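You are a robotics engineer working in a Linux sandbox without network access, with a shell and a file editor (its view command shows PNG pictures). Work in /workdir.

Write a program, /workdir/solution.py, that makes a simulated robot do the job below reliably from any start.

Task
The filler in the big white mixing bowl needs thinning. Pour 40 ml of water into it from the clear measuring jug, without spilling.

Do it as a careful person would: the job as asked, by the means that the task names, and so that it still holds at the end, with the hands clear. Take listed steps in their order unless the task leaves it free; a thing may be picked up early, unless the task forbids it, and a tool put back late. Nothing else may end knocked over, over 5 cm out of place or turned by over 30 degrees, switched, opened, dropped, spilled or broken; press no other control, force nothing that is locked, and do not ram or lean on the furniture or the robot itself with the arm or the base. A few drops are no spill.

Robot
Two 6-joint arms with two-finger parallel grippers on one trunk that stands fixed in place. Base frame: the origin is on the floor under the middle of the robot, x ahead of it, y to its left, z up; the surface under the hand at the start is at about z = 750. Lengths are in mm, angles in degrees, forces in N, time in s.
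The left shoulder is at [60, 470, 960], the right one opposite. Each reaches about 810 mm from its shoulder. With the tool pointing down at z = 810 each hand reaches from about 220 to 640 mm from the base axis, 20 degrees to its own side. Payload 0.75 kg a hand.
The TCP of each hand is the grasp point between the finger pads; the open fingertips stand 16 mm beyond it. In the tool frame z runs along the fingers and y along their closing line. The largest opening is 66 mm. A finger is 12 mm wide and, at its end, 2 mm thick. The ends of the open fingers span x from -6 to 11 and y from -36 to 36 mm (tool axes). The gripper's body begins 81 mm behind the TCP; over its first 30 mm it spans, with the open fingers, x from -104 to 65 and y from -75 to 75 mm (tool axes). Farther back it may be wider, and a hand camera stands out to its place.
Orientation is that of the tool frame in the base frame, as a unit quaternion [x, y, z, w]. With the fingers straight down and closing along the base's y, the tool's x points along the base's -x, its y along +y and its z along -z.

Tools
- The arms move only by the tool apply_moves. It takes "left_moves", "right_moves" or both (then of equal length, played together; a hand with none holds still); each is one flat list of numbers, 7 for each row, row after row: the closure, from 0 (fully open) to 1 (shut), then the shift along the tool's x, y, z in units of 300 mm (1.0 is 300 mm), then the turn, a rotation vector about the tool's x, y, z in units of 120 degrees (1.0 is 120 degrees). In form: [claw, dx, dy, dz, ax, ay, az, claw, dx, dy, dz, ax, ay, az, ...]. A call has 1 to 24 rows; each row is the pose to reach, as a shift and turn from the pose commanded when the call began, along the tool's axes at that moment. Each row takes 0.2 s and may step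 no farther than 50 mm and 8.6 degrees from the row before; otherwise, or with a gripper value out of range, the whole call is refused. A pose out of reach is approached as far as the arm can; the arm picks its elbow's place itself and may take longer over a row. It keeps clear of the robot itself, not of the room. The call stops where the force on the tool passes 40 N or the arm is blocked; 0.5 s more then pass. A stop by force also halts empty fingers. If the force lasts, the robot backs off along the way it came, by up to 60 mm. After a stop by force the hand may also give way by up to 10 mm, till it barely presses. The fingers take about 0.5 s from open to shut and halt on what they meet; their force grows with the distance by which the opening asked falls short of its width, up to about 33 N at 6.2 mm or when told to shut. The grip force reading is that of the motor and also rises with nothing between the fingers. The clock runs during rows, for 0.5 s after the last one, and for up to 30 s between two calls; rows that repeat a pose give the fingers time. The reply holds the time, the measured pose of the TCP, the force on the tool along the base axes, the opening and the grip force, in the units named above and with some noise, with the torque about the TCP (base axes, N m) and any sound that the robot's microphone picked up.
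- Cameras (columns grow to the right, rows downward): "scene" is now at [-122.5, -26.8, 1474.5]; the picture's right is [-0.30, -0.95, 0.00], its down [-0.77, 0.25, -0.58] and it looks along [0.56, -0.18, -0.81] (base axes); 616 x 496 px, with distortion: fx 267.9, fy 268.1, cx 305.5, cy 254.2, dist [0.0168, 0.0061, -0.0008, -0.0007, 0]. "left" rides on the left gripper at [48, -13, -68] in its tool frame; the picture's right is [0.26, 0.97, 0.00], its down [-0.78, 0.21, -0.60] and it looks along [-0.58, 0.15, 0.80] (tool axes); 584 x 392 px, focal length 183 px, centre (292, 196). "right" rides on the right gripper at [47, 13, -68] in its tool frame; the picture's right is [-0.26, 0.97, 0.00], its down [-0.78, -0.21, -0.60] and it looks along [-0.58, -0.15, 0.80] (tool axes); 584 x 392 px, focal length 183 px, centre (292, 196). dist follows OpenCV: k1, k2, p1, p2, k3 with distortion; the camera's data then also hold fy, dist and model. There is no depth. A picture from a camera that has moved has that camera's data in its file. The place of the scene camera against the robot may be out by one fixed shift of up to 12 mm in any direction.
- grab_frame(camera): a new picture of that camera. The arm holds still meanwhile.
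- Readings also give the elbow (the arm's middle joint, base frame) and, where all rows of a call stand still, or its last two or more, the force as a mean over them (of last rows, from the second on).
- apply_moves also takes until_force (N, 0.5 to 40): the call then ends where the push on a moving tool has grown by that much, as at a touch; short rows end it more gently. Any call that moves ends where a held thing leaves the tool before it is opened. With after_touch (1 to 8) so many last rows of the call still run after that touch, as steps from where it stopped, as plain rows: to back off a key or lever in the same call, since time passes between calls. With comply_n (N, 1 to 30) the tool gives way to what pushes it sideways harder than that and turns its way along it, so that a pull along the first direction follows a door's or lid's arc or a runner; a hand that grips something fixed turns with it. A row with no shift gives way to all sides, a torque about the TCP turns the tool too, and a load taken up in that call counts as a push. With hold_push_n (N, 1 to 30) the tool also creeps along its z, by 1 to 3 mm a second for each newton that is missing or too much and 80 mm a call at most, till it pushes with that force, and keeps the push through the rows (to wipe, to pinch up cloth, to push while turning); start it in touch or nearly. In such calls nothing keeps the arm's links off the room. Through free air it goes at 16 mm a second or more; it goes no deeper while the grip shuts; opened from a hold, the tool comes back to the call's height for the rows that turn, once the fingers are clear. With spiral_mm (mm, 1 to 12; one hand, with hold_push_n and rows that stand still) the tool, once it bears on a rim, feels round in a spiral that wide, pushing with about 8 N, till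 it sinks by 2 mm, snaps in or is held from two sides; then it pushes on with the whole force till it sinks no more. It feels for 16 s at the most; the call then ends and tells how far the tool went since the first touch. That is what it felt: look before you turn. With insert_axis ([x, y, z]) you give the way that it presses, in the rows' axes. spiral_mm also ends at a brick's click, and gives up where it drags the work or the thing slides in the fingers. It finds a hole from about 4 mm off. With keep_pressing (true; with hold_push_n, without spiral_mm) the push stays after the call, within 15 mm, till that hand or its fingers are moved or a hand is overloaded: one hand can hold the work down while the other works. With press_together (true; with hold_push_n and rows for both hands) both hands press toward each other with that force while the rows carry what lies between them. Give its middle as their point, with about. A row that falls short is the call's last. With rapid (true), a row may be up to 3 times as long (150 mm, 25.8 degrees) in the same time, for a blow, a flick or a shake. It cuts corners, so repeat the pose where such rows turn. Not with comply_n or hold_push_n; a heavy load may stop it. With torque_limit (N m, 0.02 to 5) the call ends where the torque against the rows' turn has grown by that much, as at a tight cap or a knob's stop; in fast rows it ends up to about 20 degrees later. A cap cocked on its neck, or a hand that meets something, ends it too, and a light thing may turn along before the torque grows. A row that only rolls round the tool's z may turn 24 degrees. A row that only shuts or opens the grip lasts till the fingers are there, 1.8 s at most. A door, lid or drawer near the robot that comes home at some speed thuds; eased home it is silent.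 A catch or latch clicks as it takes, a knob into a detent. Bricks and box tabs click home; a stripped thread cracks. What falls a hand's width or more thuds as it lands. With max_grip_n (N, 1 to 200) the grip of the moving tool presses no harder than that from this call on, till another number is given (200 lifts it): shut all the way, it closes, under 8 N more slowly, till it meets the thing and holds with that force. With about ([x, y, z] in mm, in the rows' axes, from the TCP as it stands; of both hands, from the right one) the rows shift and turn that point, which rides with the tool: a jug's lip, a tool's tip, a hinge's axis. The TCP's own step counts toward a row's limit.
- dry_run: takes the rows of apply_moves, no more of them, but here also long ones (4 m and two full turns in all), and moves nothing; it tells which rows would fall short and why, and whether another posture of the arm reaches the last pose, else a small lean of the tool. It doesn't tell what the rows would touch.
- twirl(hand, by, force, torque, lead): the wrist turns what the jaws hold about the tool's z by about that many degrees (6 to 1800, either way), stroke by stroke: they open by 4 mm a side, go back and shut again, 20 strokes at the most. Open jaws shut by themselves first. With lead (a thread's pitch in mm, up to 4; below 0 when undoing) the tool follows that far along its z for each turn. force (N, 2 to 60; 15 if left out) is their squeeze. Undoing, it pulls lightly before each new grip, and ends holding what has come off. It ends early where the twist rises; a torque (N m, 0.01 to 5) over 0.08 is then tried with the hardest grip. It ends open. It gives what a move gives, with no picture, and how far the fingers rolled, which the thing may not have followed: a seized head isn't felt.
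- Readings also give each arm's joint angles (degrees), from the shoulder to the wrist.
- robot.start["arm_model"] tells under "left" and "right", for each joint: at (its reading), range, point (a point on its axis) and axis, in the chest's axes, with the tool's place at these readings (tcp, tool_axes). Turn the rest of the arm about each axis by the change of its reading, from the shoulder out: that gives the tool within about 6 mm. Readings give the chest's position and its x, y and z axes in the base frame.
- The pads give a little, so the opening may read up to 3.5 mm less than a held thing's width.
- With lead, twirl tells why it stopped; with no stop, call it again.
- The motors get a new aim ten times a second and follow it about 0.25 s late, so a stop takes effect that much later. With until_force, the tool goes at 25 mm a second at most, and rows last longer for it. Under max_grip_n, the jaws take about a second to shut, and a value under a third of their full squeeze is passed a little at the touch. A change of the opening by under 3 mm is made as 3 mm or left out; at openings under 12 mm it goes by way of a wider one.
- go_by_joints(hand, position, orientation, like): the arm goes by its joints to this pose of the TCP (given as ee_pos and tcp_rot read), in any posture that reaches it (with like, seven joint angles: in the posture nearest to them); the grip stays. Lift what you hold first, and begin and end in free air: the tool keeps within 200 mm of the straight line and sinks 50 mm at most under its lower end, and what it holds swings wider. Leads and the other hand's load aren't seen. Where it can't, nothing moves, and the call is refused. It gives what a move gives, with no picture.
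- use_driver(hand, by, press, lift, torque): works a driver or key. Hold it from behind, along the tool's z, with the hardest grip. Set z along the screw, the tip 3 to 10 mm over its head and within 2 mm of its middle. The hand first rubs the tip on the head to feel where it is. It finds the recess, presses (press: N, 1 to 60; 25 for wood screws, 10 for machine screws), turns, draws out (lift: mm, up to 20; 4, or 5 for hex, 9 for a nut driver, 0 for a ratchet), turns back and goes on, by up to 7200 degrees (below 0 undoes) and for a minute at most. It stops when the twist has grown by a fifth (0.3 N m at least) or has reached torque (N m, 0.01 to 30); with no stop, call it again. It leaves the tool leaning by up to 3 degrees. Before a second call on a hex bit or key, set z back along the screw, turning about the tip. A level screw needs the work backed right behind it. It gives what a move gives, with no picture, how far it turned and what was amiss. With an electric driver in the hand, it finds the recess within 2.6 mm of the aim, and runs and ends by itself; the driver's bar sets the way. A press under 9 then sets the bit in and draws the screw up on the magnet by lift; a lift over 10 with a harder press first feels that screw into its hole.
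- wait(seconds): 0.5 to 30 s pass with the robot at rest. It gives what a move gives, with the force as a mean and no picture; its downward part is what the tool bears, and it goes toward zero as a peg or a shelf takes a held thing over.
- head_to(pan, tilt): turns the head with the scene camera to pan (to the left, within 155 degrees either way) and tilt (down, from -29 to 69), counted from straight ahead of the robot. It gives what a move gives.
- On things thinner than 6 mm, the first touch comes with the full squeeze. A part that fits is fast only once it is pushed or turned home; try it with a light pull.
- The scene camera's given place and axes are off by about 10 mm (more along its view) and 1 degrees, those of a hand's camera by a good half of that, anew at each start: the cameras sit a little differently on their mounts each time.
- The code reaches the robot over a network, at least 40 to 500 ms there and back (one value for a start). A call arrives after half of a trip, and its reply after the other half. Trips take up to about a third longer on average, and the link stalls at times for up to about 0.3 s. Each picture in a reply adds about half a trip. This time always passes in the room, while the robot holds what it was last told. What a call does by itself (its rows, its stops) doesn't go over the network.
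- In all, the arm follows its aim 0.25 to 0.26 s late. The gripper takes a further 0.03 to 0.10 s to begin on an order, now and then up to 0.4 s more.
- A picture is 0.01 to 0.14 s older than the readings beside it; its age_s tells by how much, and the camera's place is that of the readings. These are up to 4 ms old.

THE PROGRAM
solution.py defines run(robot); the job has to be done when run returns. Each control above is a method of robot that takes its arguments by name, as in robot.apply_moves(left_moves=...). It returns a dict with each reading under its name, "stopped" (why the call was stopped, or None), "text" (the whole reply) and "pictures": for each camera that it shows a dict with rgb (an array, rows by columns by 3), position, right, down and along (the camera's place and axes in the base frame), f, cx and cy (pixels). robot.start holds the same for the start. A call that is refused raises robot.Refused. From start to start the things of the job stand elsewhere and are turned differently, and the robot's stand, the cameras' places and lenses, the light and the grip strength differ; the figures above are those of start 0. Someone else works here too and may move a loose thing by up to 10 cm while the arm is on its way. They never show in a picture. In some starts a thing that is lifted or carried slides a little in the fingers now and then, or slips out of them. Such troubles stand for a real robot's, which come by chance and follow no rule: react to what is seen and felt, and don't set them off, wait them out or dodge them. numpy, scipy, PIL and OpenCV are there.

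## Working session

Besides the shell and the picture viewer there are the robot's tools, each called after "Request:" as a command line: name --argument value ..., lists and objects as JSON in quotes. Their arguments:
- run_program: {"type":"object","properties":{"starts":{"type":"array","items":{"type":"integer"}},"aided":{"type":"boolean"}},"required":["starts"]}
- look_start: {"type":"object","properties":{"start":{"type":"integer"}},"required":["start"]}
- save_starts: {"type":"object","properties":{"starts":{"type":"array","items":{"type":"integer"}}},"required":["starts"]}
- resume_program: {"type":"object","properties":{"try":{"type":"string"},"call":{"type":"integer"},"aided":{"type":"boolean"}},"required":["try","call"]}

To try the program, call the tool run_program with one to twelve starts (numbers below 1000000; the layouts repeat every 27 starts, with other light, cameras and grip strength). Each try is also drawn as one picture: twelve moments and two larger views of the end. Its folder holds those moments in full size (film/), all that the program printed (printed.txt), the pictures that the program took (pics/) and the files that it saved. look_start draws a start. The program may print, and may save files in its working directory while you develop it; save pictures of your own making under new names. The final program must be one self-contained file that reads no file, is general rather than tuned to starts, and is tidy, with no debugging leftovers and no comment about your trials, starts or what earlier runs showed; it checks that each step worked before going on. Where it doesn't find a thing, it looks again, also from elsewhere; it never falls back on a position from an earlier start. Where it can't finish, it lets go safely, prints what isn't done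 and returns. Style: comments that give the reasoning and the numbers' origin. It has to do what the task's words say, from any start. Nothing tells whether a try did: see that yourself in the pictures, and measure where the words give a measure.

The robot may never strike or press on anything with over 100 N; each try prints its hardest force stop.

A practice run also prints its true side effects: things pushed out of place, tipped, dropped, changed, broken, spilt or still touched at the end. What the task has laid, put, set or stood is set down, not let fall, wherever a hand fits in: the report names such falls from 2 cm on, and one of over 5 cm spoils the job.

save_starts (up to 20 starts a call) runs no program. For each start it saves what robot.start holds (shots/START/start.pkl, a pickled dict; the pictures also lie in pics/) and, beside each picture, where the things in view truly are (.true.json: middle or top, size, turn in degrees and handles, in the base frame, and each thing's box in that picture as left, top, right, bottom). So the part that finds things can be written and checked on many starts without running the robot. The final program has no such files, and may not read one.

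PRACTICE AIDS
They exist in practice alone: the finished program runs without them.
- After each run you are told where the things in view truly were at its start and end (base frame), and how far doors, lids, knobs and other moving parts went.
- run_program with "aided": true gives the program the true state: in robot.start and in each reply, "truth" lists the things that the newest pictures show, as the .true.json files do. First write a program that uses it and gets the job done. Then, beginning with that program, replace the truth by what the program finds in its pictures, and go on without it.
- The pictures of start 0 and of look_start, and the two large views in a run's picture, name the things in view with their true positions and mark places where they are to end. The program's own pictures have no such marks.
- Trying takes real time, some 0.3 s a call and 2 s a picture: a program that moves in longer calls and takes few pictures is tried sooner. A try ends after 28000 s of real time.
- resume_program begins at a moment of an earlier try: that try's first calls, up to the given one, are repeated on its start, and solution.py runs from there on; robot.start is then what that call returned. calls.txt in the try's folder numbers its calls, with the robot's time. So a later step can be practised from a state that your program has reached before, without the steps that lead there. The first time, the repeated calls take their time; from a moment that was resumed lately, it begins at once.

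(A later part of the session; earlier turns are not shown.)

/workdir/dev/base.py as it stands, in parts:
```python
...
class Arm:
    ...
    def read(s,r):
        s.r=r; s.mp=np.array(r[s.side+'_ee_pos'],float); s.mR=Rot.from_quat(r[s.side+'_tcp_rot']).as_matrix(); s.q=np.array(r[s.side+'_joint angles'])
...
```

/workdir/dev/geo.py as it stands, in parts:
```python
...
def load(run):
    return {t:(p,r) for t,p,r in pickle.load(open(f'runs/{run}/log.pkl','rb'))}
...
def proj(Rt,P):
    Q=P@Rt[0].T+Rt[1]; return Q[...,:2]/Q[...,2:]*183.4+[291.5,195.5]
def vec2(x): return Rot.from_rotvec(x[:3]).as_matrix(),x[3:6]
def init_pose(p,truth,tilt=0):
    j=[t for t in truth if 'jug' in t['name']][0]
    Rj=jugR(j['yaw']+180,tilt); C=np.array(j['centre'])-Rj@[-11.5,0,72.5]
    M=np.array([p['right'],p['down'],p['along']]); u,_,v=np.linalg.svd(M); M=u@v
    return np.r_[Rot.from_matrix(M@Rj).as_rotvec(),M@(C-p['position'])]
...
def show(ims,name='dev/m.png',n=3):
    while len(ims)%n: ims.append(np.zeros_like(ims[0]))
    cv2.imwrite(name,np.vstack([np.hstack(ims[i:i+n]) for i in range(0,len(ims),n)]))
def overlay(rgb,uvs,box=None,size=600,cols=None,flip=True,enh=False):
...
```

```bash
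cd /workdir; cat dev/mont.py dev/crop.py; cat dev/g2.py; cat shots/0/pics/*right.true.json | head -80
```

```text
import pickle,sys,cv2,numpy as np
log=pickle.load(open(sys.argv[1],'rb')); tags=sys.argv[3:] ; sc=float(sys.argv[2])
ims=[]
for tag,p,r in log:
    if tags and tag not in tags: continue
    im=cv2.cvtColor(p['rgb'],cv2.COLOR_RGB2BGR); im=cv2.resize(im,(int(584*sc),int(392*sc)),interpolation=cv2.INTER_CUBIC)
    cv2.putText(im,tag,(5,20),0,0.7,(0,255,255),2); ims.append(im)
n=2 if sc>1.1 else 3
while len(ims)%n: ims.append(np.zeros_like(ims[0]))
cv2.imwrite('dev/m.png',np.vstack([np.hstack(ims[i:i+n]) for i in range(0,len(ims),n)]))
import pickle,sys,cv2,numpy as np
log={t:p for t,p,r in pickle.load(open(sys.argv[1],'rb'))}
ims=[]
for a in sys.argv[2:]:
    t,x,y,h=a.split(','); x,y,h=int(x),int(y),int(h)
    im=cv2.cvtColor(log[t]['rgb'],cv2.COLOR_RGB2BGR)
    c=cv2.getRectSubPix(im,(2*h,2*h),(x-.5,y-.5)); c=cv2.resize(c,(600,600),interpolation=cv2.INTER_CUBIC)[::-1,::-1].copy()
    cv2.putText(c,t,(5,20),0,0.7,(0,255,255),2); ims.append(c)
n=3 if len(ims)!=4 else 2
while len(ims)%n: ims.append(np.zeros_like(ims[0]))
cv2.imwrite('dev/m.png',np.vstack([np.hstack(ims[i:i+n]) for i in range(0,len(ims),n)]))
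exec(open('dev/geo.py').read())
A=load('005_start0'); B=load('003_start0')
views={'d':A['d'],'e':A['e'],'b':A['b'],'c':A['c'],'G':B['g'],'H':B['h'],'C':B['c'],'l':A['l']}
ticks={'d':{1:(301.7,148.1,294.8,145.),2:(298.19,164.67,283.83,159.56),3:(295.22,181.94,286.82,179.3),4:(292.47,198.69,275.61,194.1),5:(288.37,214.63,280.6,213.1),6:(285.69,231,267.82,228.01),7:(281.57,246.76,273.18,246.04),8:(279.58,263.44,260.78,261.29)},
'e':{1:(296.06,185.03,287.72,181.19),2:(294.37,203.64,275.25,197.35),3:(292.8,224.68,282.24,221.35),4:(290.64,246.67,267.28,241.45),5:(288.83,270.41,275.08,268.1),6:(285.83,296.31,258.04,293.41),7:(283.98,324.43,267.76,324.24),8:(281.35,355.7,246.88,356.88)},
'b':{2:(307.98,110.6,293.54,102.88),3:(306.71,126.15,299.24,121.55),5:(302.87,155.31,293.99,151.64),6:(300.9,170.5,282.68,163.89),7:(298.22,185.92,288.08,182.3),8:(295.65,201.54,275.27,195.95)},
'c':{7:(306.89,168.07,296.11,162.84),8:(304.57,181.56,282.74,172.75)},
'G':{6:(335.41,246.13,312.43,247.82),7:(339.54,261.83,324.91,262.2),8:(344.89,279.82,315.55,281.89)},
'H':{2:(332.86,240.21,313.22,241.3),3:(338.33,256.51,326.59,256.57),4:(344.98,275.11,319.06,276.91),5:(353.17,297.55,335.62,298.34),6:(359.87,325.21,327.69,327.07)}}
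crop={'b':(275,160,100),'c':(275,160,100),'d':(255,205,100),'e':(240,275,120),'G':(320,290,120),'H':(322,265,70),'C':(270,80,90),'l':(290,90,100)}
picks={'b':dict(tip=[(151,55)],rim=[(230,70),(330,90),(420,106),(530,124)],base=[(190,543),(250,567),(310,573),(360,558)],sil=[(163,170),(160,250),(152,370),(144,450)]),
'c':dict(rim=[(119,60),(200,49),(290,49),(380,58),(140,105),(200,143),(280,171),(360,186),(440,187),(500,178)],base=[(210,533),(280,555),(340,543)],sil=[(146,220),(148,300),(152,420)]),
'd':dict(rim=[(131,80),(170,54),(230,38),(300,35),(370,44),(440,68),(485,98),(502,125),(180,112),(260,138),(350,158),(430,165)],base=[(140,525),(210,550),(290,567)],sil=[(138,170),(120,310),(100,450),(365,520),(400,420),(450,280)]),
'e':dict(rim=[(86,58),(110,20),(130,98),(220,130),(320,145),(420,136),(500,112)],base=[(130,555),(200,583),(290,592)],sil=[(108,200),(109,350),(108,480)]),
'G':dict(rim=[(60,135),(130,100),(200,76),(290,63),(380,66),(450,85),(487,115),(460,158),(380,185),(280,204),(180,205),(90,195),(20,176)],base=[(240,532),(290,553),(350,553),(400,525)],sil=[(100,280),(150,370),(200,460),(470,260),(450,360),(430,450)]),
'H':dict(base=[(150,462),(230,500),(320,513),(410,499),(480,455)],sil=[(0,140),(45,260),(95,375),(580,100),(555,230),(528,350)]),
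'C':dict(rim=[(104,550),(82,440),(85,320),(112,220),(160,150),(230,88),(330,52),(430,55),(520,92),(590,150)],ring=[(160,350),(180,260),(230,205),(290,187),(360,205),(420,270),(457,370),(440,470),(390,532),(320,556),(250,525),(185,440)]),
'l':dict(rim=[(112,100),(125,180),(175,245),(250,280),(320,287),(400,272),(470,225),(515,160),(505,75),(460,25)],base=[(225,395),(290,427),(360,408)])}
picks['G']['ring']=[(215,420),(240,385),(310,364),(380,375),(420,415),(400,490),(340,514),(270,505),(225,470)]
picks['H']['ring']=[(78,280),(110,205),(200,157),(320,139),(430,158),(505,205),(528,260),(490,340),(400,385),(300,399),(200,382),(110,335)]
px=lambda k,q:np.array(crop[k][:2])+crop[k][2]-.5-np.array(q,float)*crop[k][2]/300
free=['r0','sp','spw','a0','a1','b0','b1']+[f'z{i}' for i in range(1,9)]+['zb','lev','rb']
SH['lev']=39.; SH['r1']=59.5
ks=list(views); x0=np.r_[[SH[f] for f in free],np.concatenate([init_pose(views[k][0],views[k][1]['truth']) for k in ks])]
ph=np.arange(0,361,2.)
def res(x):
    S=dict(SH); S.update(zip(free,x)); out=[]
    for i,k in enumerate(ks):
        v=x[len(free)+6*i:][:6]; Rt=vec2(v); v0=x0[len(free)+6*i:][:6]; out.append((v-v0)/[.1,.1,.1,20,20,20])
        for j,q in ticks.get(k,{}).items():
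            a=('a0','a1') if j%2==0 else ('b0','b1')
            out.append(2*(proj(Rt,pt(S,[S[a[0]],S[a[1]]],S[f'z{j}'])).ravel()-q))
        for kind,q in picks[k].items():
            q=px(k,q)
            if kind=='tip': out.append((proj(Rt,pt(S,[0],145))-q).ravel())
            if kind=='rim': out.append(cdist(proj(Rt,pt(S,ph,145)),q))
            if kind=='base': out.append(cdist(proj(Rt,circ(S['rb'],S['zb'],ph)),q))
            if kind=='ring': out.append(cdist(proj(Rt,pt(S,ph,S['lev'],-1.7)),q))
            if kind=='sil':
                z=np.array([0,145.]); d=np.array([cdist(proj(Rt,sil(S,Rt,z,s)),q) for s in (1,-1)]); out.append(np.abs(d).min(0))
    out.append([(S['zb']-1)*2])
    return np.concatenate(out)
r=least_squares(res,x0,loss='soft_l1'); S=dict(SH); S.update(zip(free,r.x)); print({k:round(float(v),2) for k,v in S.items()},np.sqrt((r.fun**2).mean()))
z=np.array([S[f'z{i}'] for i in range(1,9)])
def vol(z,w,f): rr=lambda z:S['r0']-w+(S['r1']-S['r0'])*z/145; return np.pi*(z-f)*(rr(z)**2+rr(z)*rr(f)+rr(f)**2)/3000
q=least_squares(lambda x:vol(z,*x)-125*np.arange(1,9),[1.5,3]); print(q.x,q.fun)
pickle.dump((S,{k:r.x[len(free)+6*i:][:6] for i,k in enumerate(ks)}),open('dev/shape.pkl','wb'))
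ims=[]
for i,k in enumerate(ks):
    Rt=vec2(r.x[len(free)+6*i:][:6]); p=np.arange(0,360,5.)
    if k in 'xx': continue
    ims.append(overlay(views[k][0]['rgb'],[proj(Rt,pt(S,p,145)),proj(Rt,circ(S['rb'],S['zb'],p)),np.vstack([proj(Rt,pt(S,np.linspace(S['a0'],S['a1'],3),S[f'z{i}'])) for i in range(1,9)]),proj(Rt,pt(S,p,S['lev'],-1.7)),np.vstack([proj(Rt,sil(S,Rt,np.arange(0,145,8.),s)) for s in (1,-1)]),proj(Rt,pt(S,0,np.arange(100,146,3.)))],size=440))
show(ims,n=4)
{"time_s": 0.0, "things": [{"name": "measuring jug", "centre": [326.0, -51.0, 822.0], "size": [173.0, 120.0, 145.0], "yaw": 95.0, "tilt": 0, "foot_top_z": [750.0, 895.0], "handles": [[319.0, 29.0, 830.0]], "box": [432, 0, 584, 27]}, {"name": "plastic mixing bowl", "centre": [625.0, -94.0, 790.0], "size": [247.0, 247.0, 81.0], "yaw": -90.0, "tilt": 0, "foot_top_z": [750.0, 831.0], "box": [363, 134, 515, 244]}, {"name": "tub lid", "centre": [507.0, 133.0, 755.0], "size": [94.0, 94.0, 10.0], "yaw": -90.0, "tilt": 180, "foot_top_z": [750.0, 760.0], "box": [538, 66, 584, 128]}]}
```

```bash
cd /workdir; cat > dev/mont2.py <<'E'
import pickle,sys,cv2,numpy as np
# usage: tag scale ncol runs...
tag=sys.argv[1]; sc=float(sys.argv[2]); n=int(sys.argv[3]); ims=[]
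for run in sys.argv[4:]:
    log={t:p for t,p,r in pickle.load(open(f'runs/{run}/log.pkl','rb'))}
    im=cv2.cvtColor(log[tag]['rgb'],cv2.COLOR_RGB2BGR)
    if tag!='scene': im=im[::-1,::-1].copy()
    im=cv2.resize(im,None,fx=sc,fy=sc,interpolation=cv2.INTER_CUBIC if sc>1 else cv2.INTER_AREA)
    cv2.putText(im,run[-7:],(5,20),0,0.6,(0,255,255),2); ims.append(im)
while len(ims)%n: ims.append(np.zeros_like(ims[0]))
cv2.imwrite('dev/m.png',np.vstack([np.hstack(ims[i:i+n]) for i in range(0,len(ims),n)]))
E
R=$(for s in 1 2 4 7 11 14 15 18 21 23 25 26; do echo 006_start$s; done); python dev/mont2.py over 1 3 $R; cp dev/m.png dev/m1.png;  python dev/mont2.py p35 1 3 $R; cp dev/m.png dev/m2.png; python dev/mont2.py scene 0.8 4 $R; cp dev/m.png dev/m3.png
```

```text
(no output)
```

View /workdir/dev/m1.png

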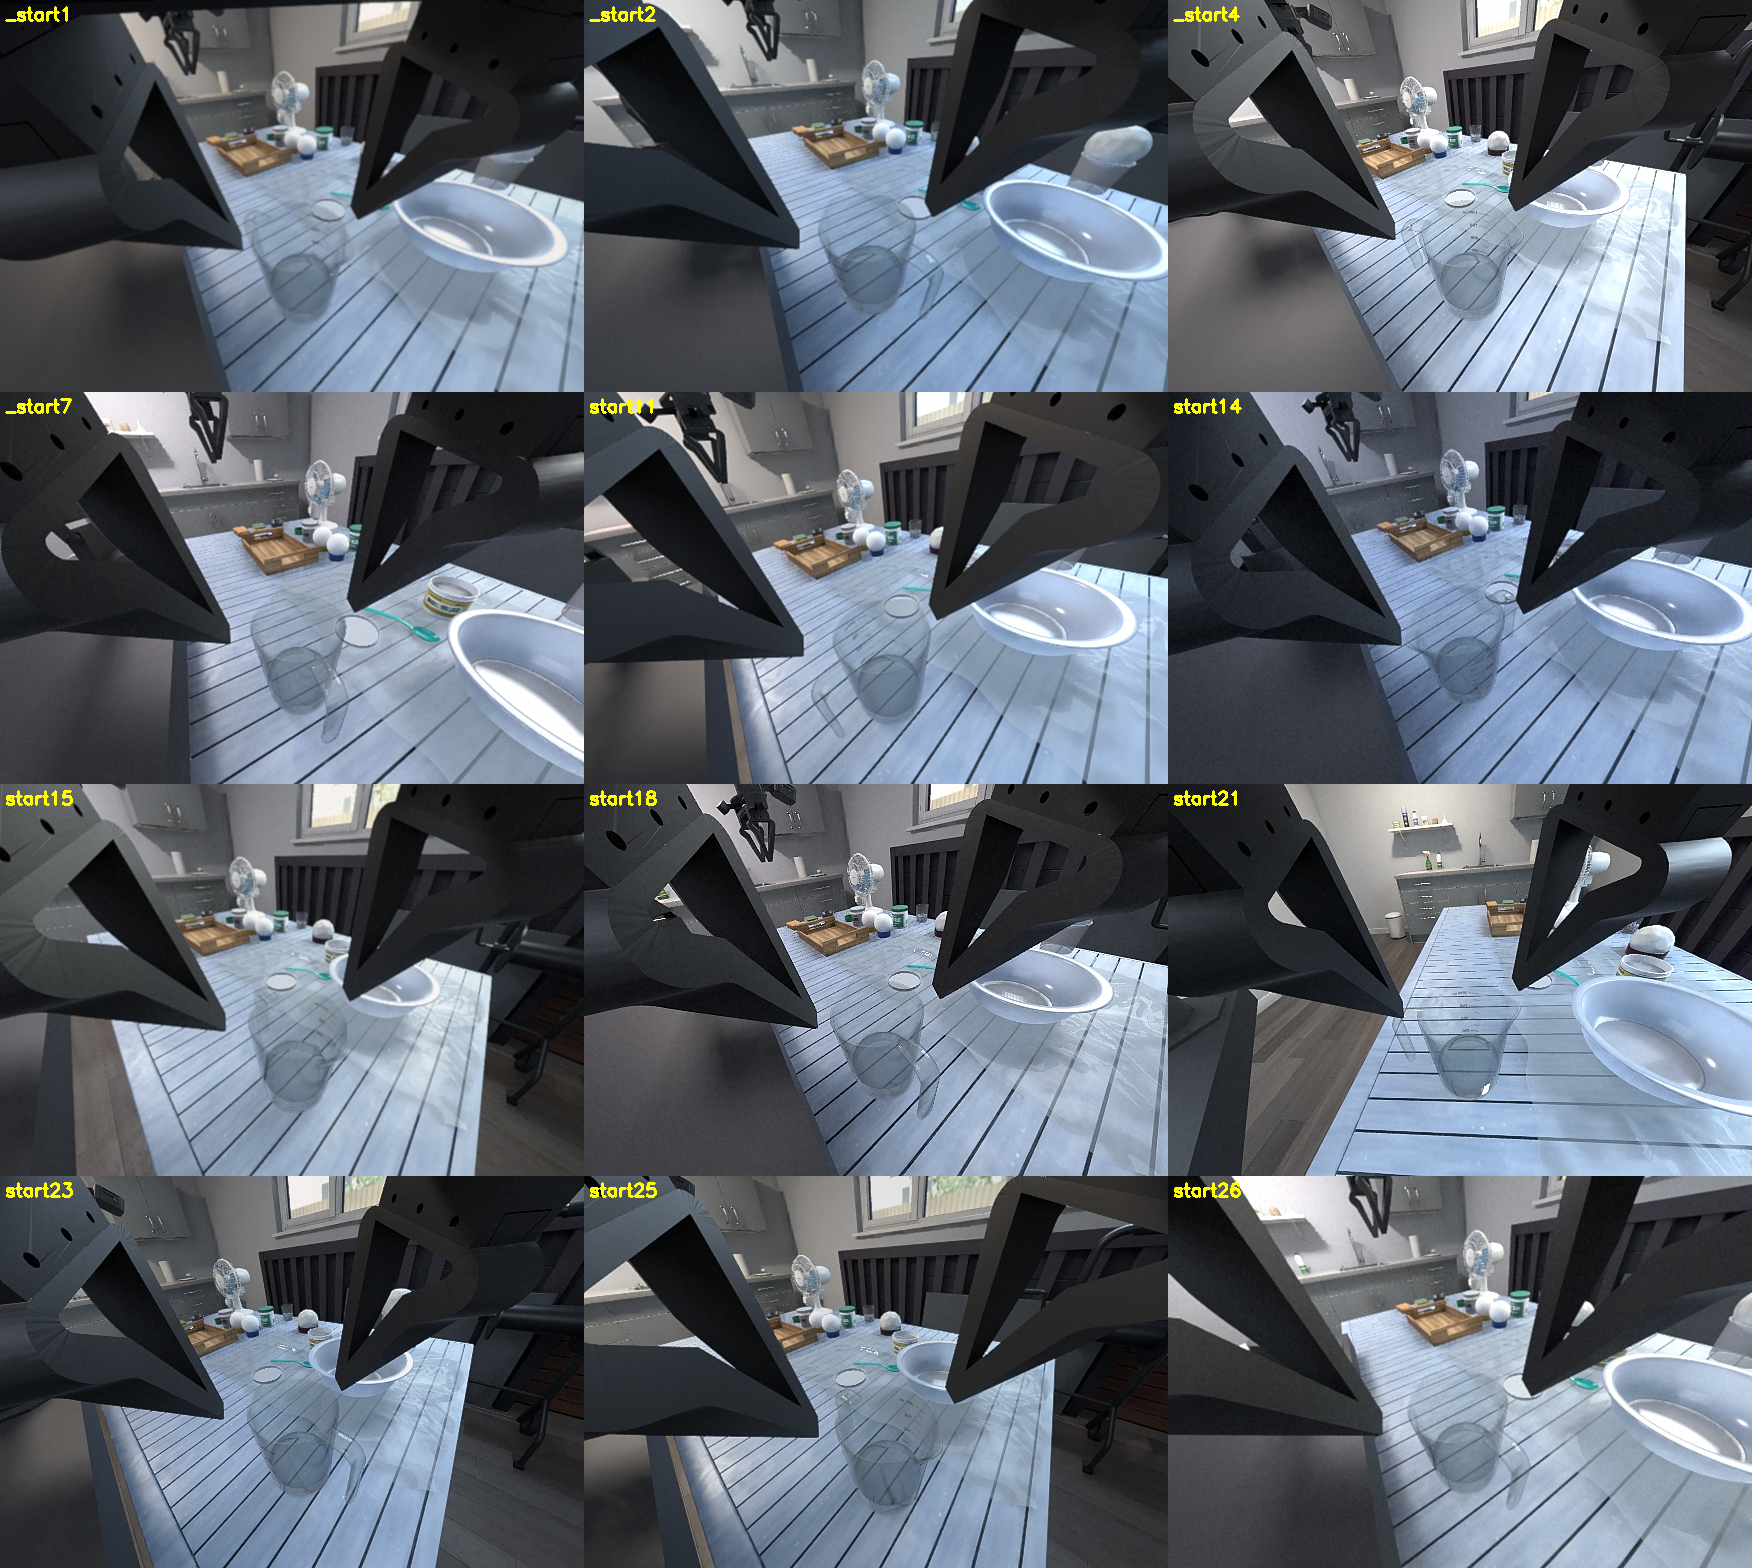

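View /workdir/dev/m2.png

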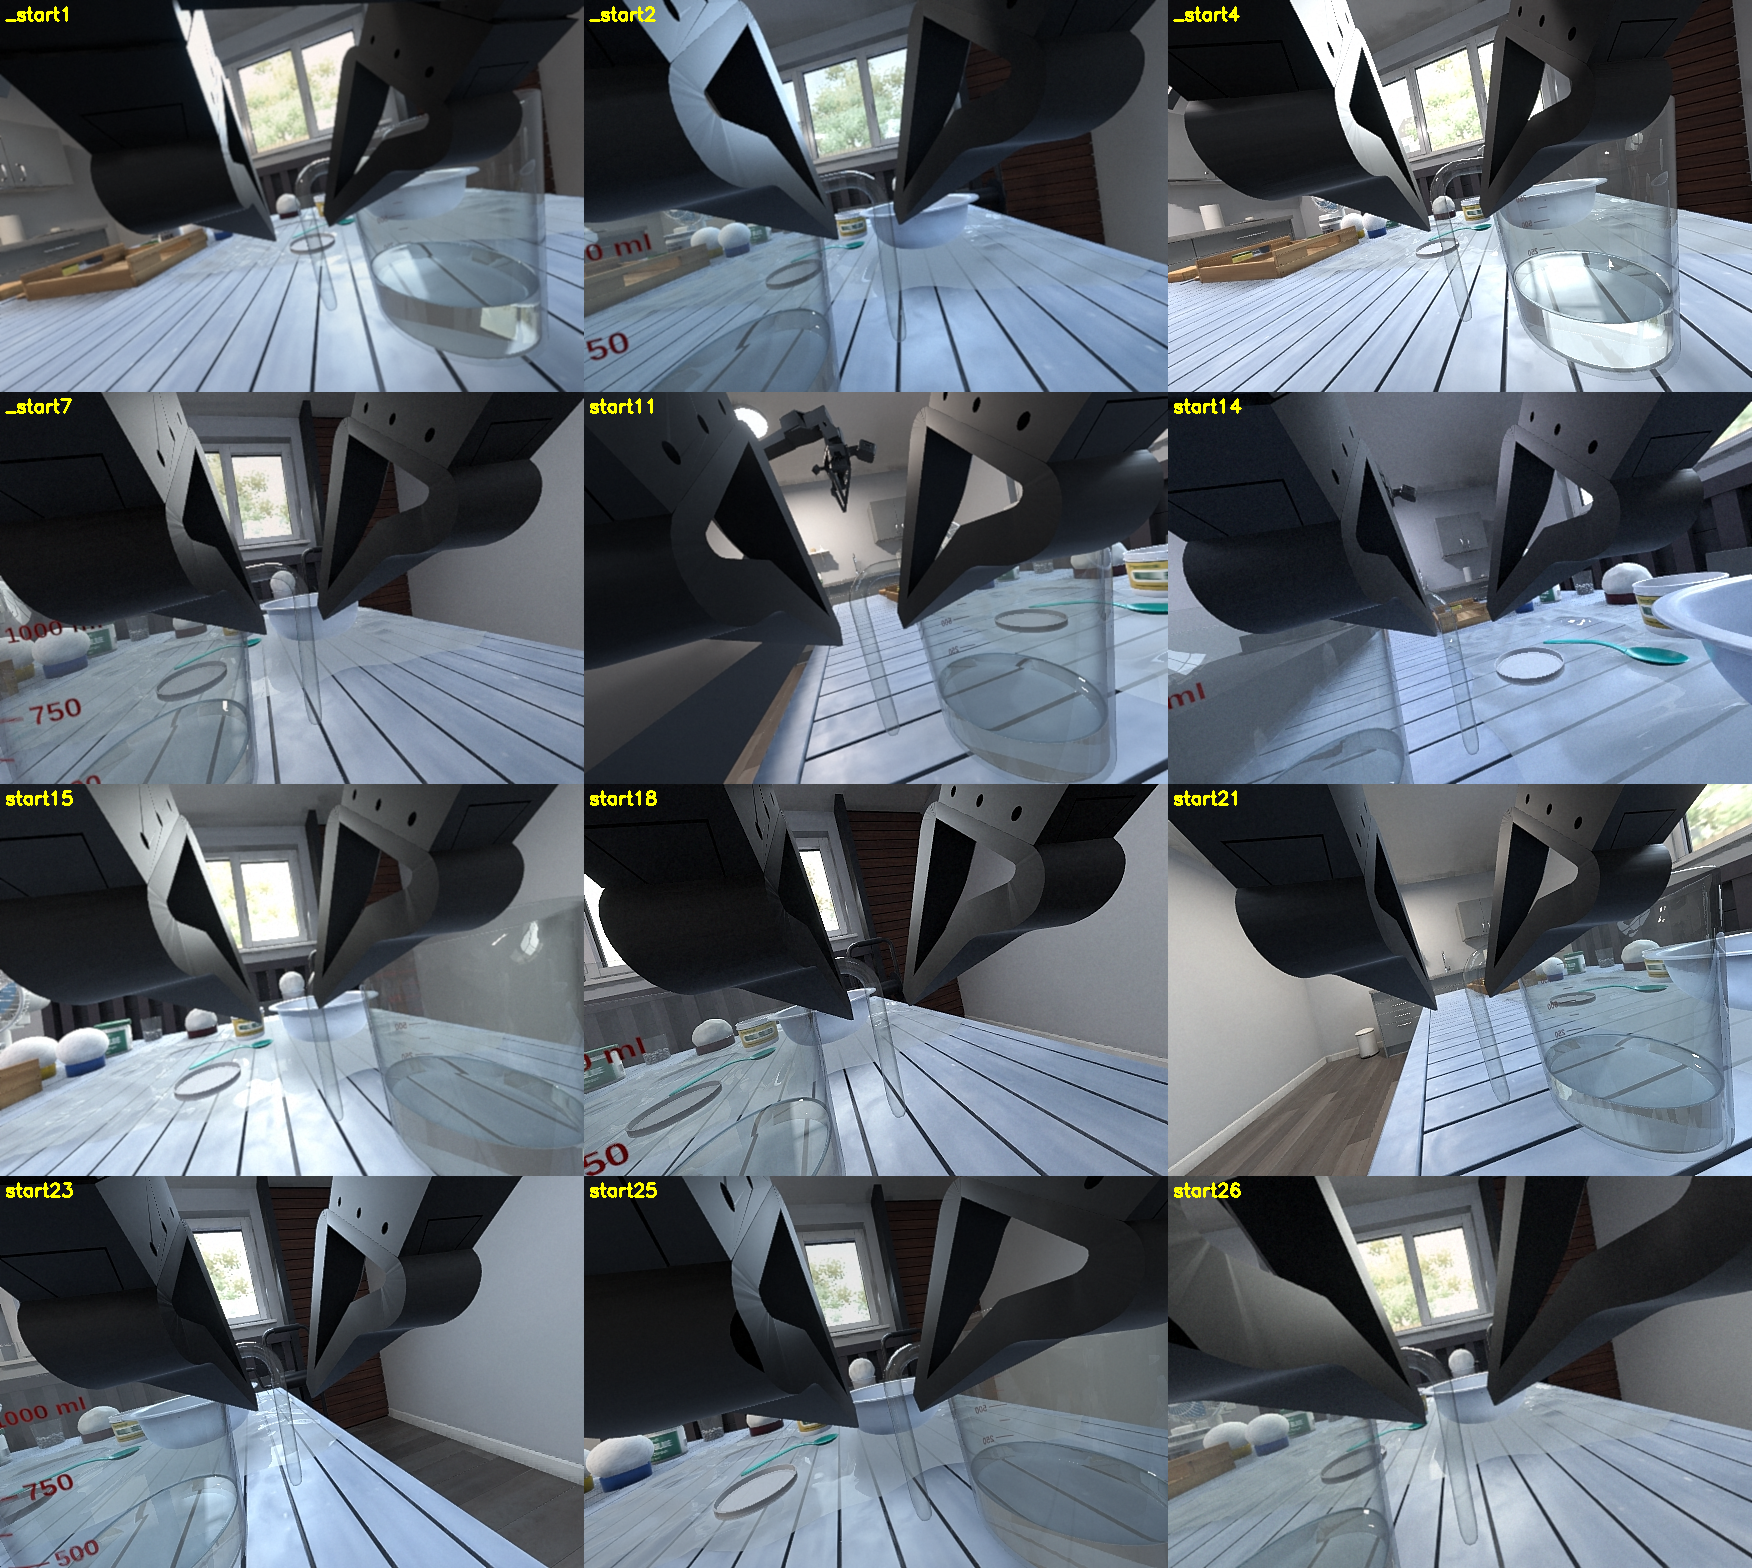

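View /workdir/dev/m3.png

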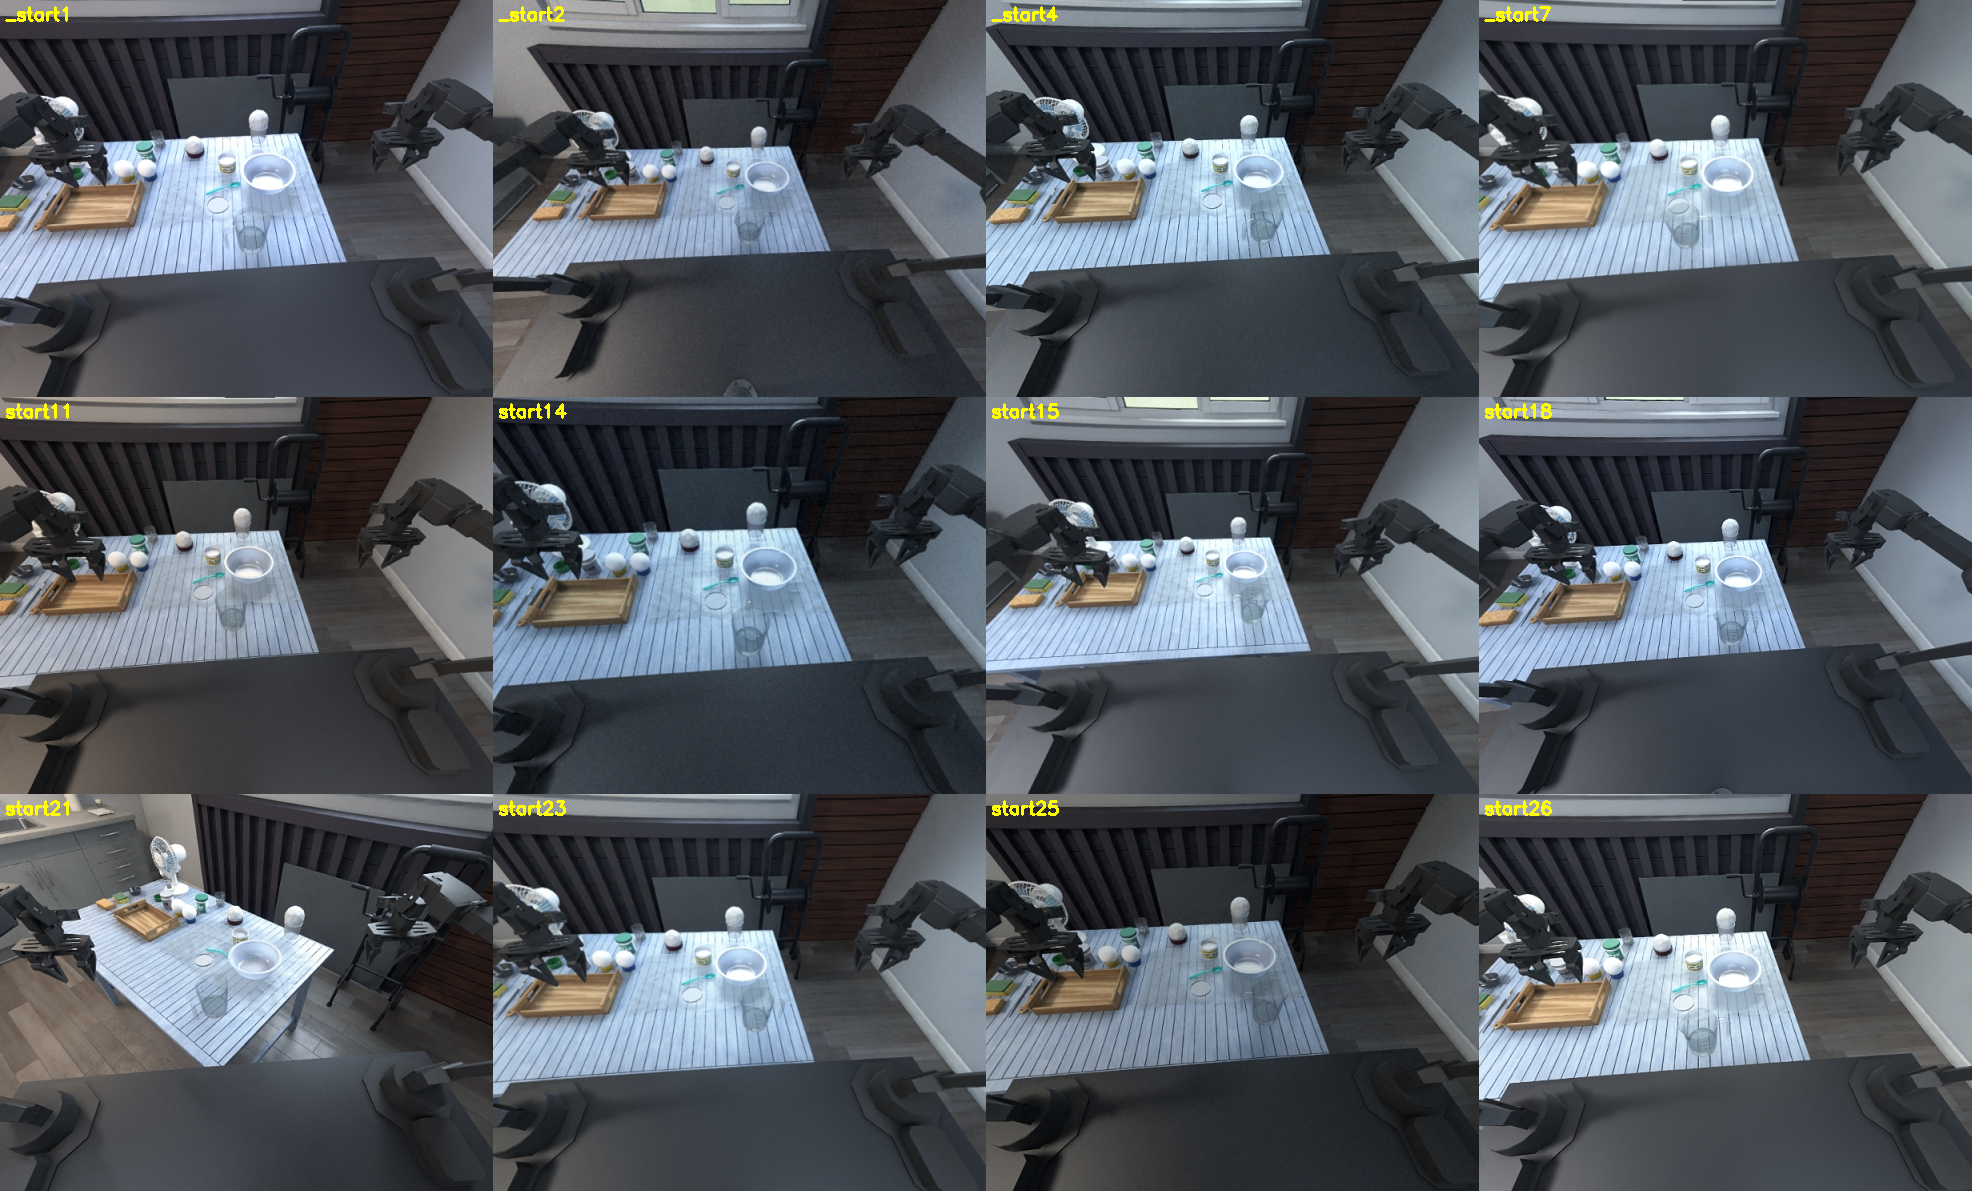

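```bash
cd /workdir; cat > dev/t3.py <<'E'
exec(open('dev/geo.py').read())
for s in range(27):
    st=pickle.load(open(f'shots/{s}/start.pkl','rb'))
    o=f'{s:2d}'
    for side in ('right','left'):
        p=st['pictures'][side]; R=Rot.from_quat(st[side+'_tcp_rot']).as_matrix()
        o+=f" {R.T@(np.array(p['position'])-st[side+'_ee_pos'])} {R.T@np.array(p['along'])} f={p['f']:.0f} c={p['cx']:.0f},{p['cy']:.0f}"
    print(o, p['rgb'].shape, [k for k in p if k not in ('rgb','position','right','down','along','f','cx','cy')])
E
python dev/t3.py
```

```text
 0 [ 47.52  12.88 -68.2 ] [-0.58 -0.15  0.8 ] f=183 c=292,196 [ 47.58 -13.22 -67.05] [-0.58  0.15  0.8 ] f=183 c=292,196 (392, 584, 3) ['age_s']
 1 [ 47.53  12.3  -68.19] [-0.58 -0.15  0.8 ] f=183 c=292,196 [ 48.18 -12.56 -67.41] [-0.58  0.15  0.8 ] f=183 c=292,196 (392, 584, 3) ['age_s']
 2 [ 47.41  12.69 -68.49] [-0.58 -0.15  0.8 ] f=183 c=292,196 [ 48.18 -12.89 -67.27] [-0.58  0.15  0.8 ] f=183 c=292,196 (392, 584, 3) ['age_s']
 3 [ 47.52  12.75 -68.43] [-0.58 -0.15  0.8 ] f=183 c=292,196 [ 48.3  -12.73 -66.74] [-0.58  0.15  0.8 ] f=183 c=292,196 (392, 584, 3) ['age_s']
 4 [ 47.68  12.53 -68.18] [-0.58 -0.15  0.8 ] f=183 c=292,196 [ 47.38 -13.42 -67.25] [-0.58  0.15  0.8 ] f=183 c=292,196 (392, 584, 3) ['age_s']
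 5 [ 47.71  12.45 -68.42] [-0.58 -0.16  0.8 ] f=183 c=292,196 [ 47.74 -11.82 -67.64] [-0.58  0.15  0.8 ] f=183 c=292,196 (392, 584, 3) ['age_s']
 6 [ 47.52  12.52 -68.37] [-0.58 -0.15  0.8 ] f=183 c=292,196 [ 46.88 -12.39 -67.27] [-0.58  0.15  0.8 ] f=183 c=292,196 (392, 584, 3) ['age_s']
 7 [ 47.51  12.55 -68.12] [-0.58 -0.15  0.8 ] f=183 c=292,196 [ 46.94 -12.72 -67.44] [-0.58  0.15  0.8 ] f=183 c=292,196 (392, 584, 3) ['age_s']
 8 [ 47.42  12.38 -68.6 ] [-0.58 -0.15  0.8 ] f=183 c=292,196 [ 47.04 -12.03 -66.95] [-0.58  0.15  0.8 ] f=183 c=292,196 (392, 584, 3) ['age_s']
 9 [ 47.66  12.55 -68.13] [-0.58 -0.15  0.8 ] f=183 c=292,196 [ 46.91 -11.95 -67.2 ] [-0.58  0.15  0.8 ] f=183 c=292,196 (392, 584, 3) ['age_s']
10 [ 47.34  12.8  -68.2 ] [-0.58 -0.15  0.8 ] f=183 c=292,196 [ 46.84 -12.29 -67.48] [-0.58  0.15  0.8 ] f=183 c=292,196 (392, 584, 3) ['age_s']
11 [ 47.58  12.75 -68.22] [-0.58 -0.15  0.8 ] f=183 c=292,196 [ 47.98 -13.22 -67.15] [-0.58  0.15  0.8 ] f=183 c=292,196 (392, 584, 3) ['age_s']
12 [ 47.12  12.48 -68.2 ] [-0.58 -0.15  0.8 ] f=183 c=292,196 [ 47.61 -13.18 -67.38] [-0.58  0.15  0.8 ] f=183 c=292,196 (392, 584, 3) ['age_s']
13 [ 47.81  12.59 -68.19] [-0.58 -0.15  0.8 ] f=183 c=292,196 [ 47.31 -11.89 -67.07] [-0.58  0.15  0.8 ] f=183 c=292,196 (392, 584, 3) ['age_s']
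14 [ 47.62  12.32 -68.47] [-0.58 -0.15  0.8 ] f=183 c=292,196 [ 48.08 -12.39 -67.17] [-0.57  0.15  0.8 ] f=183 c=292,196 (392, 584, 3) ['age_s']
15 [ 47.76  12.48 -68.09] [-0.58 -0.15  0.8 ] f=183 c=292,196 [ 47.51 -11.99 -67.66] [-0.58  0.15  0.8 ] f=183 c=292,196 (392, 584, 3) ['age_s']
16 [ 47.11  12.63 -68.57] [-0.57 -0.15  0.8 ] f=183 c=292,196 [ 48.31 -13.35 -67.21] [-0.57  0.15  0.8 ] f=183 c=292,196 (392, 584, 3) ['age_s']
17 [ 47.77  12.82 -68.44] [-0.58 -0.15  0.8 ] f=183 c=292,196 [ 46.91 -13.52 -67.16] [-0.58  0.15  0.8 ] f=183 c=292,196 (392, 584, 3) ['age_s']
18 [ 47.38  12.55 -67.82] [-0.58 -0.15  0.8 ] f=183 c=292,196 [ 47.28 -13.39 -67.28] [-0.58  0.15  0.8 ] f=183 c=292,196 (392, 584, 3) ['age_s']
19 [ 47.32  12.28 -68.3 ] [-0.58 -0.15  0.8 ] f=183 c=292,196 [ 47.84 -12.09 -67.16] [-0.58  0.15  0.8 ] f=183 c=292,196 (392, 584, 3) ['age_s']
20 [ 47.32  12.55 -68.43] [-0.57 -0.15  0.8 ] f=183 c=292,196 [ 47.85 -12.75 -67.42] [-0.58  0.15  0.8 ] f=183 c=292,196 (392, 584, 3) ['age_s']
21 [ 47.51  12.85 -68.32] [-0.57 -0.15  0.8 ] f=183 c=292,196 [ 47.01 -12.76 -67.03] [-0.58  0.15  0.8 ] f=183 c=292,196 (392, 584, 3) ['age_s']
22 [ 46.56  12.37 -66.63] [-0.58 -0.15  0.8 ] f=183 c=292,196 [ 47.28 -12.98 -67.48] [-0.58  0.15  0.8 ] f=183 c=292,196 (392, 584, 3) ['age_s']
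23 [ 47.81  12.75 -68.61] [-0.58 -0.15  0.8 ] f=183 c=292,196 [ 46.78 -11.99 -67.27] [-0.58  0.15  0.8 ] f=183 c=292,196 (392, 584, 3) ['age_s']
24 [ 47.49  12.48 -68.39] [-0.58 -0.15  0.8 ] f=183 c=292,196 [ 47.31 -12.09 -67.57] [-0.58  0.15  0.8 ] f=183 c=292,196 (392, 584, 3) ['age_s']
25 [ 47.72  12.62 -68.37] [-0.58 -0.15  0.8 ] f=183 c=292,196 [ 47.04 -12.02 -67.23] [-0.58  0.15  0.8 ] f=183 c=292,196 (392, 584, 3) ['age_s']
26 [ 47.51  12.55 -68.22] [-0.58 -0.15  0.8 ] f=183 c=292,196 [ 47.77 -11.96 -67.51] [-0.58  0.15  0.8 ] f=183 c=292,196 (392, 584, 3) ['age_s']
```

```bash
cd /workdir; cat dev/e3.py; python dev/mont2.py a 1 1 005_start0; python - <<'E'
import pickle,cv2,numpy as np
log={t:p for t,p,r in pickle.load(open('runs/005_start0/log.pkl','rb'))}
ims=[cv2.putText(cv2.cvtColor(log[t]['rgb'],cv2.COLOR_RGB2BGR)[::-1,::-1].copy(),t,(5,20),0,0.7,(0,255,255),2) for t in log]
cv2.imwrite('dev/m.png',np.vstack([np.hstack(ims[i:i+3]) for i in range(0,12,3)]))
E
```

```text
LIP=np.array([75,0,145.]); G=np.array([-91.5,0,90.])
def run(robot):
    L=Arm(robot,'left'); A=Arm(robot,'right'); log=Log(robot); A.claw=1; sg=1
    # command is ~29 mm above the reading
    A.p=A.mp+np.array([1.63,5.6,29.4]); A.R=Rot.from_rotvec(np.radians([2.45,-.8,.66])).as_matrix()@A.mR
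    A.off=np.array([1.63,5.6,29.4]); A.Ro=A.R@A.mR.T
    c=sn=np.sqrt(.5); T=frame([0,sg*c,-sn],-np.array([0,sg*sn,c]))
    servo(A,A.mp+[0,0,110],A.mR)
    S=np.array([370,-60,880.]); M=np.array([0,0,60.])
    def go(t,tilt):
        Rj=jugR(t-90*sg,tilt); servo(A,S+M+Rj@(G-M),Rj@T); print(t,tilt,A.mp-(S+M+Rj@(G-M)),A.off,A.q)
    def view(h,el,dist,tag,off=14,zt=45):
        tg=S+[0,0,zt]; eye=tg+dist*(hd(h)*np.cos(np.radians(el))+UP*np.sin(np.radians(el)))
        lp,lR=look_pose('left',eye,tg,off); print(tag,ik('left',lp,lR)[:1]); L.move(lp,lR,hold=3); print(log.snap('left',tag,A))
    go(60,0)
    view(80,35,260,'a')
    view(60,25,210,'b',22)
    view(60,40,210,'c',22)
    view(60,10,210,'d',30)
    view(60,10,170,'e',50)
    view(60,25,210,'f',22)
    go(60,25); print(log.snap('left','g',A))
    go(60,45); print(log.snap('left','h',A))
    go(60,0); print(log.snap('left','i',A))
    view(110,25,210,'j',22)
    view(130,20,250,'k',22)
    view(90,70,250,'l',10)
```

View /workdir/dev/m.png

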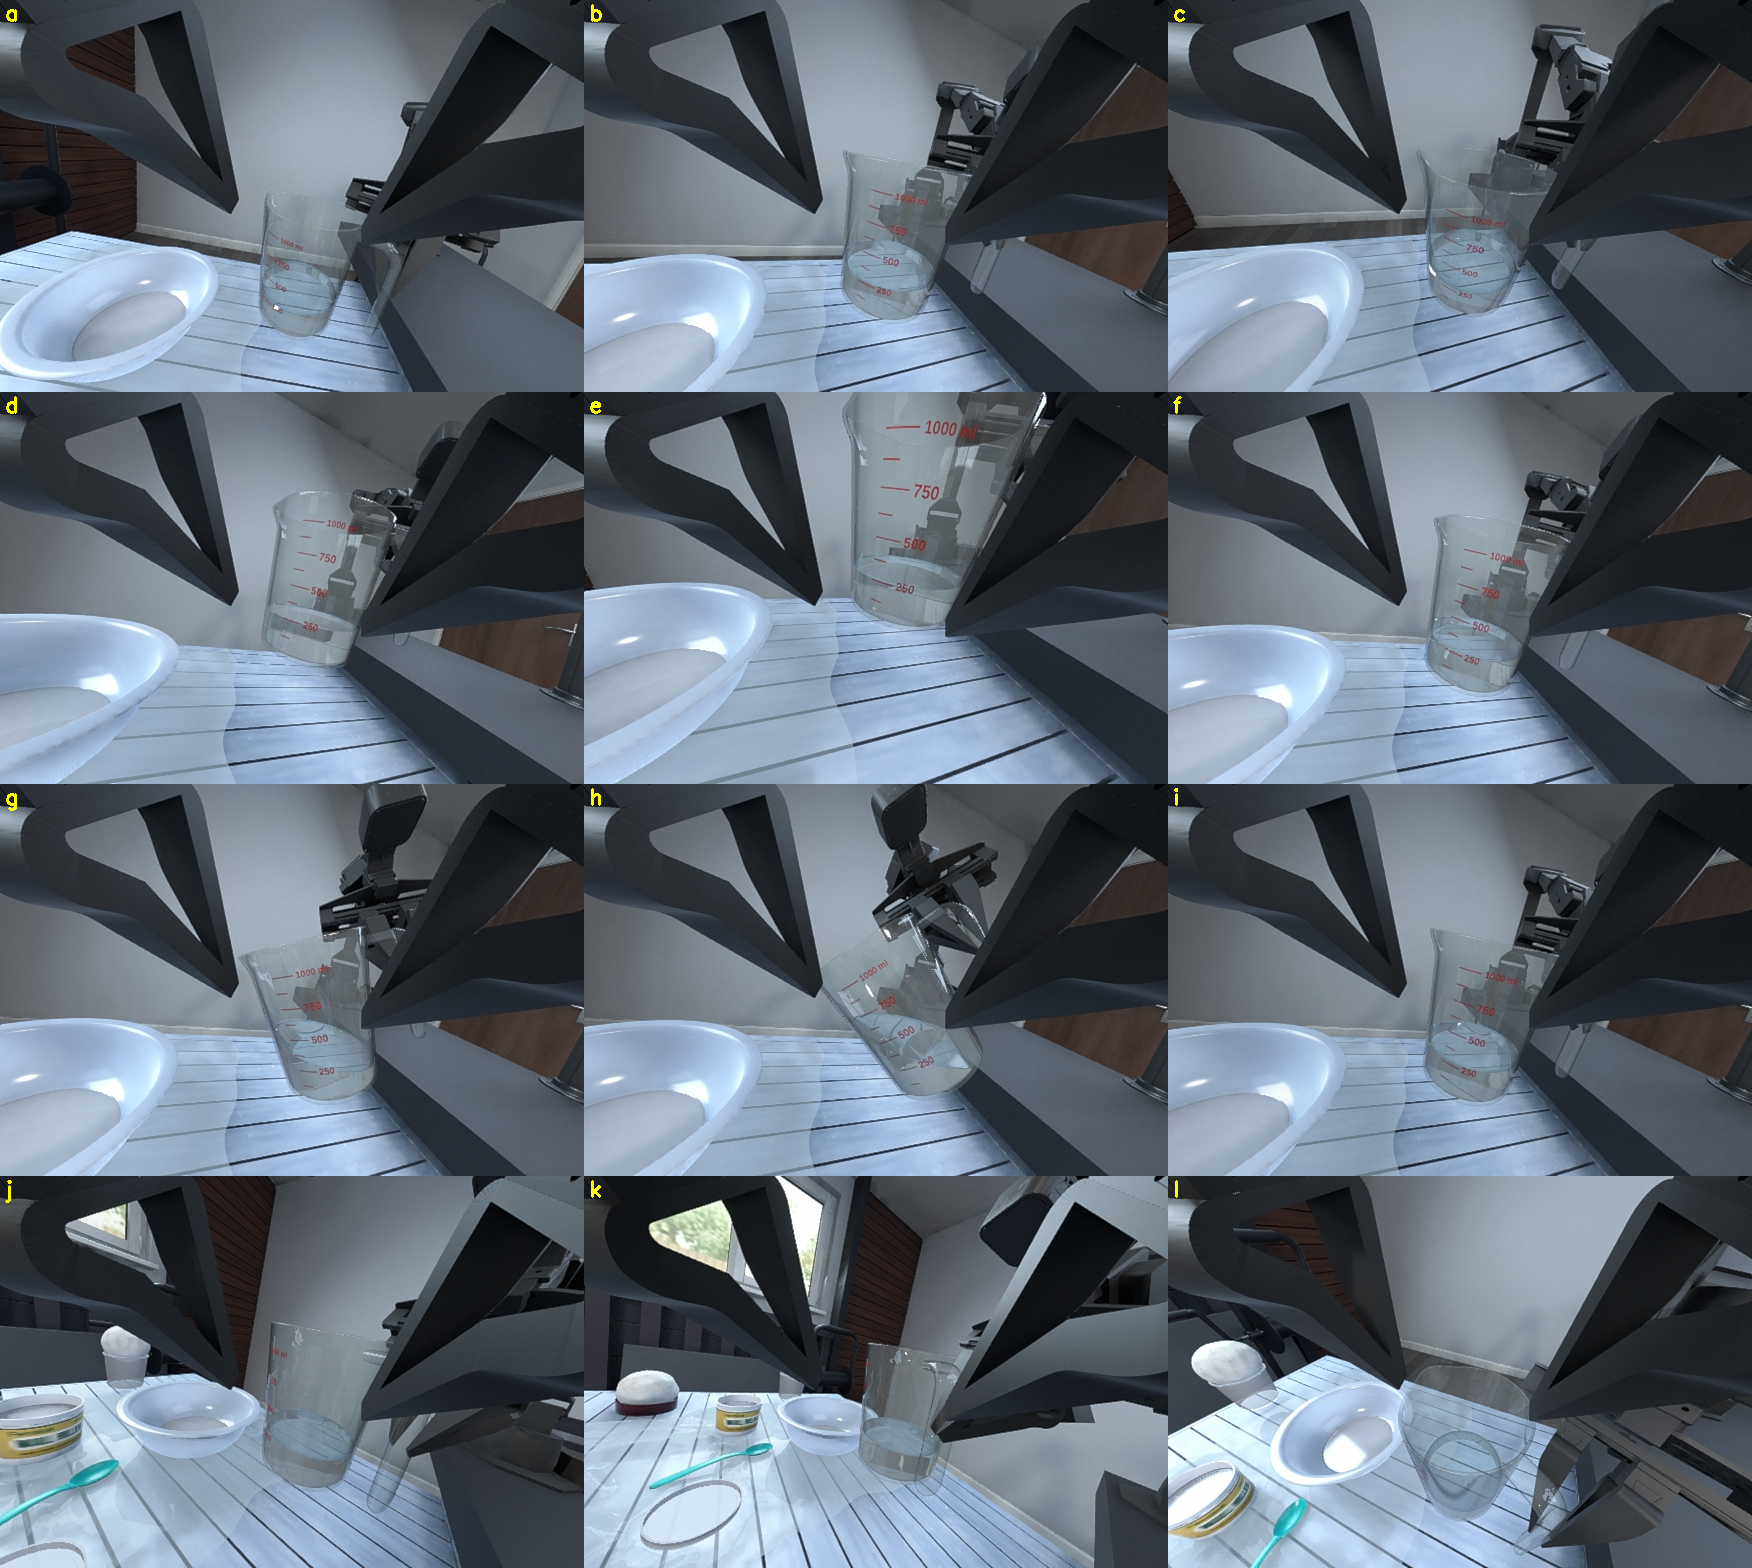

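```bash
cd /workdir; cat > dev/t4.py <<'E'
exec(open('dev/geo.py').read())
ims=[]
for s in (1,2,4,7,11,14,15,18,21,23,25,26):
    p,i=load(f'006_start{s}')['over']
    Rt=vec2(init_pose(p,i['truth'])); c=proj(Rt,np.array([0,0,75.]))
    ims.append(overlay(p['rgb'],[np.array([[0,0.]])],box=(c[0],c[1],85),size=480,enh=True))
show(ims,n=4)
E
python dev/t4.py
```

```text
(no output)
```

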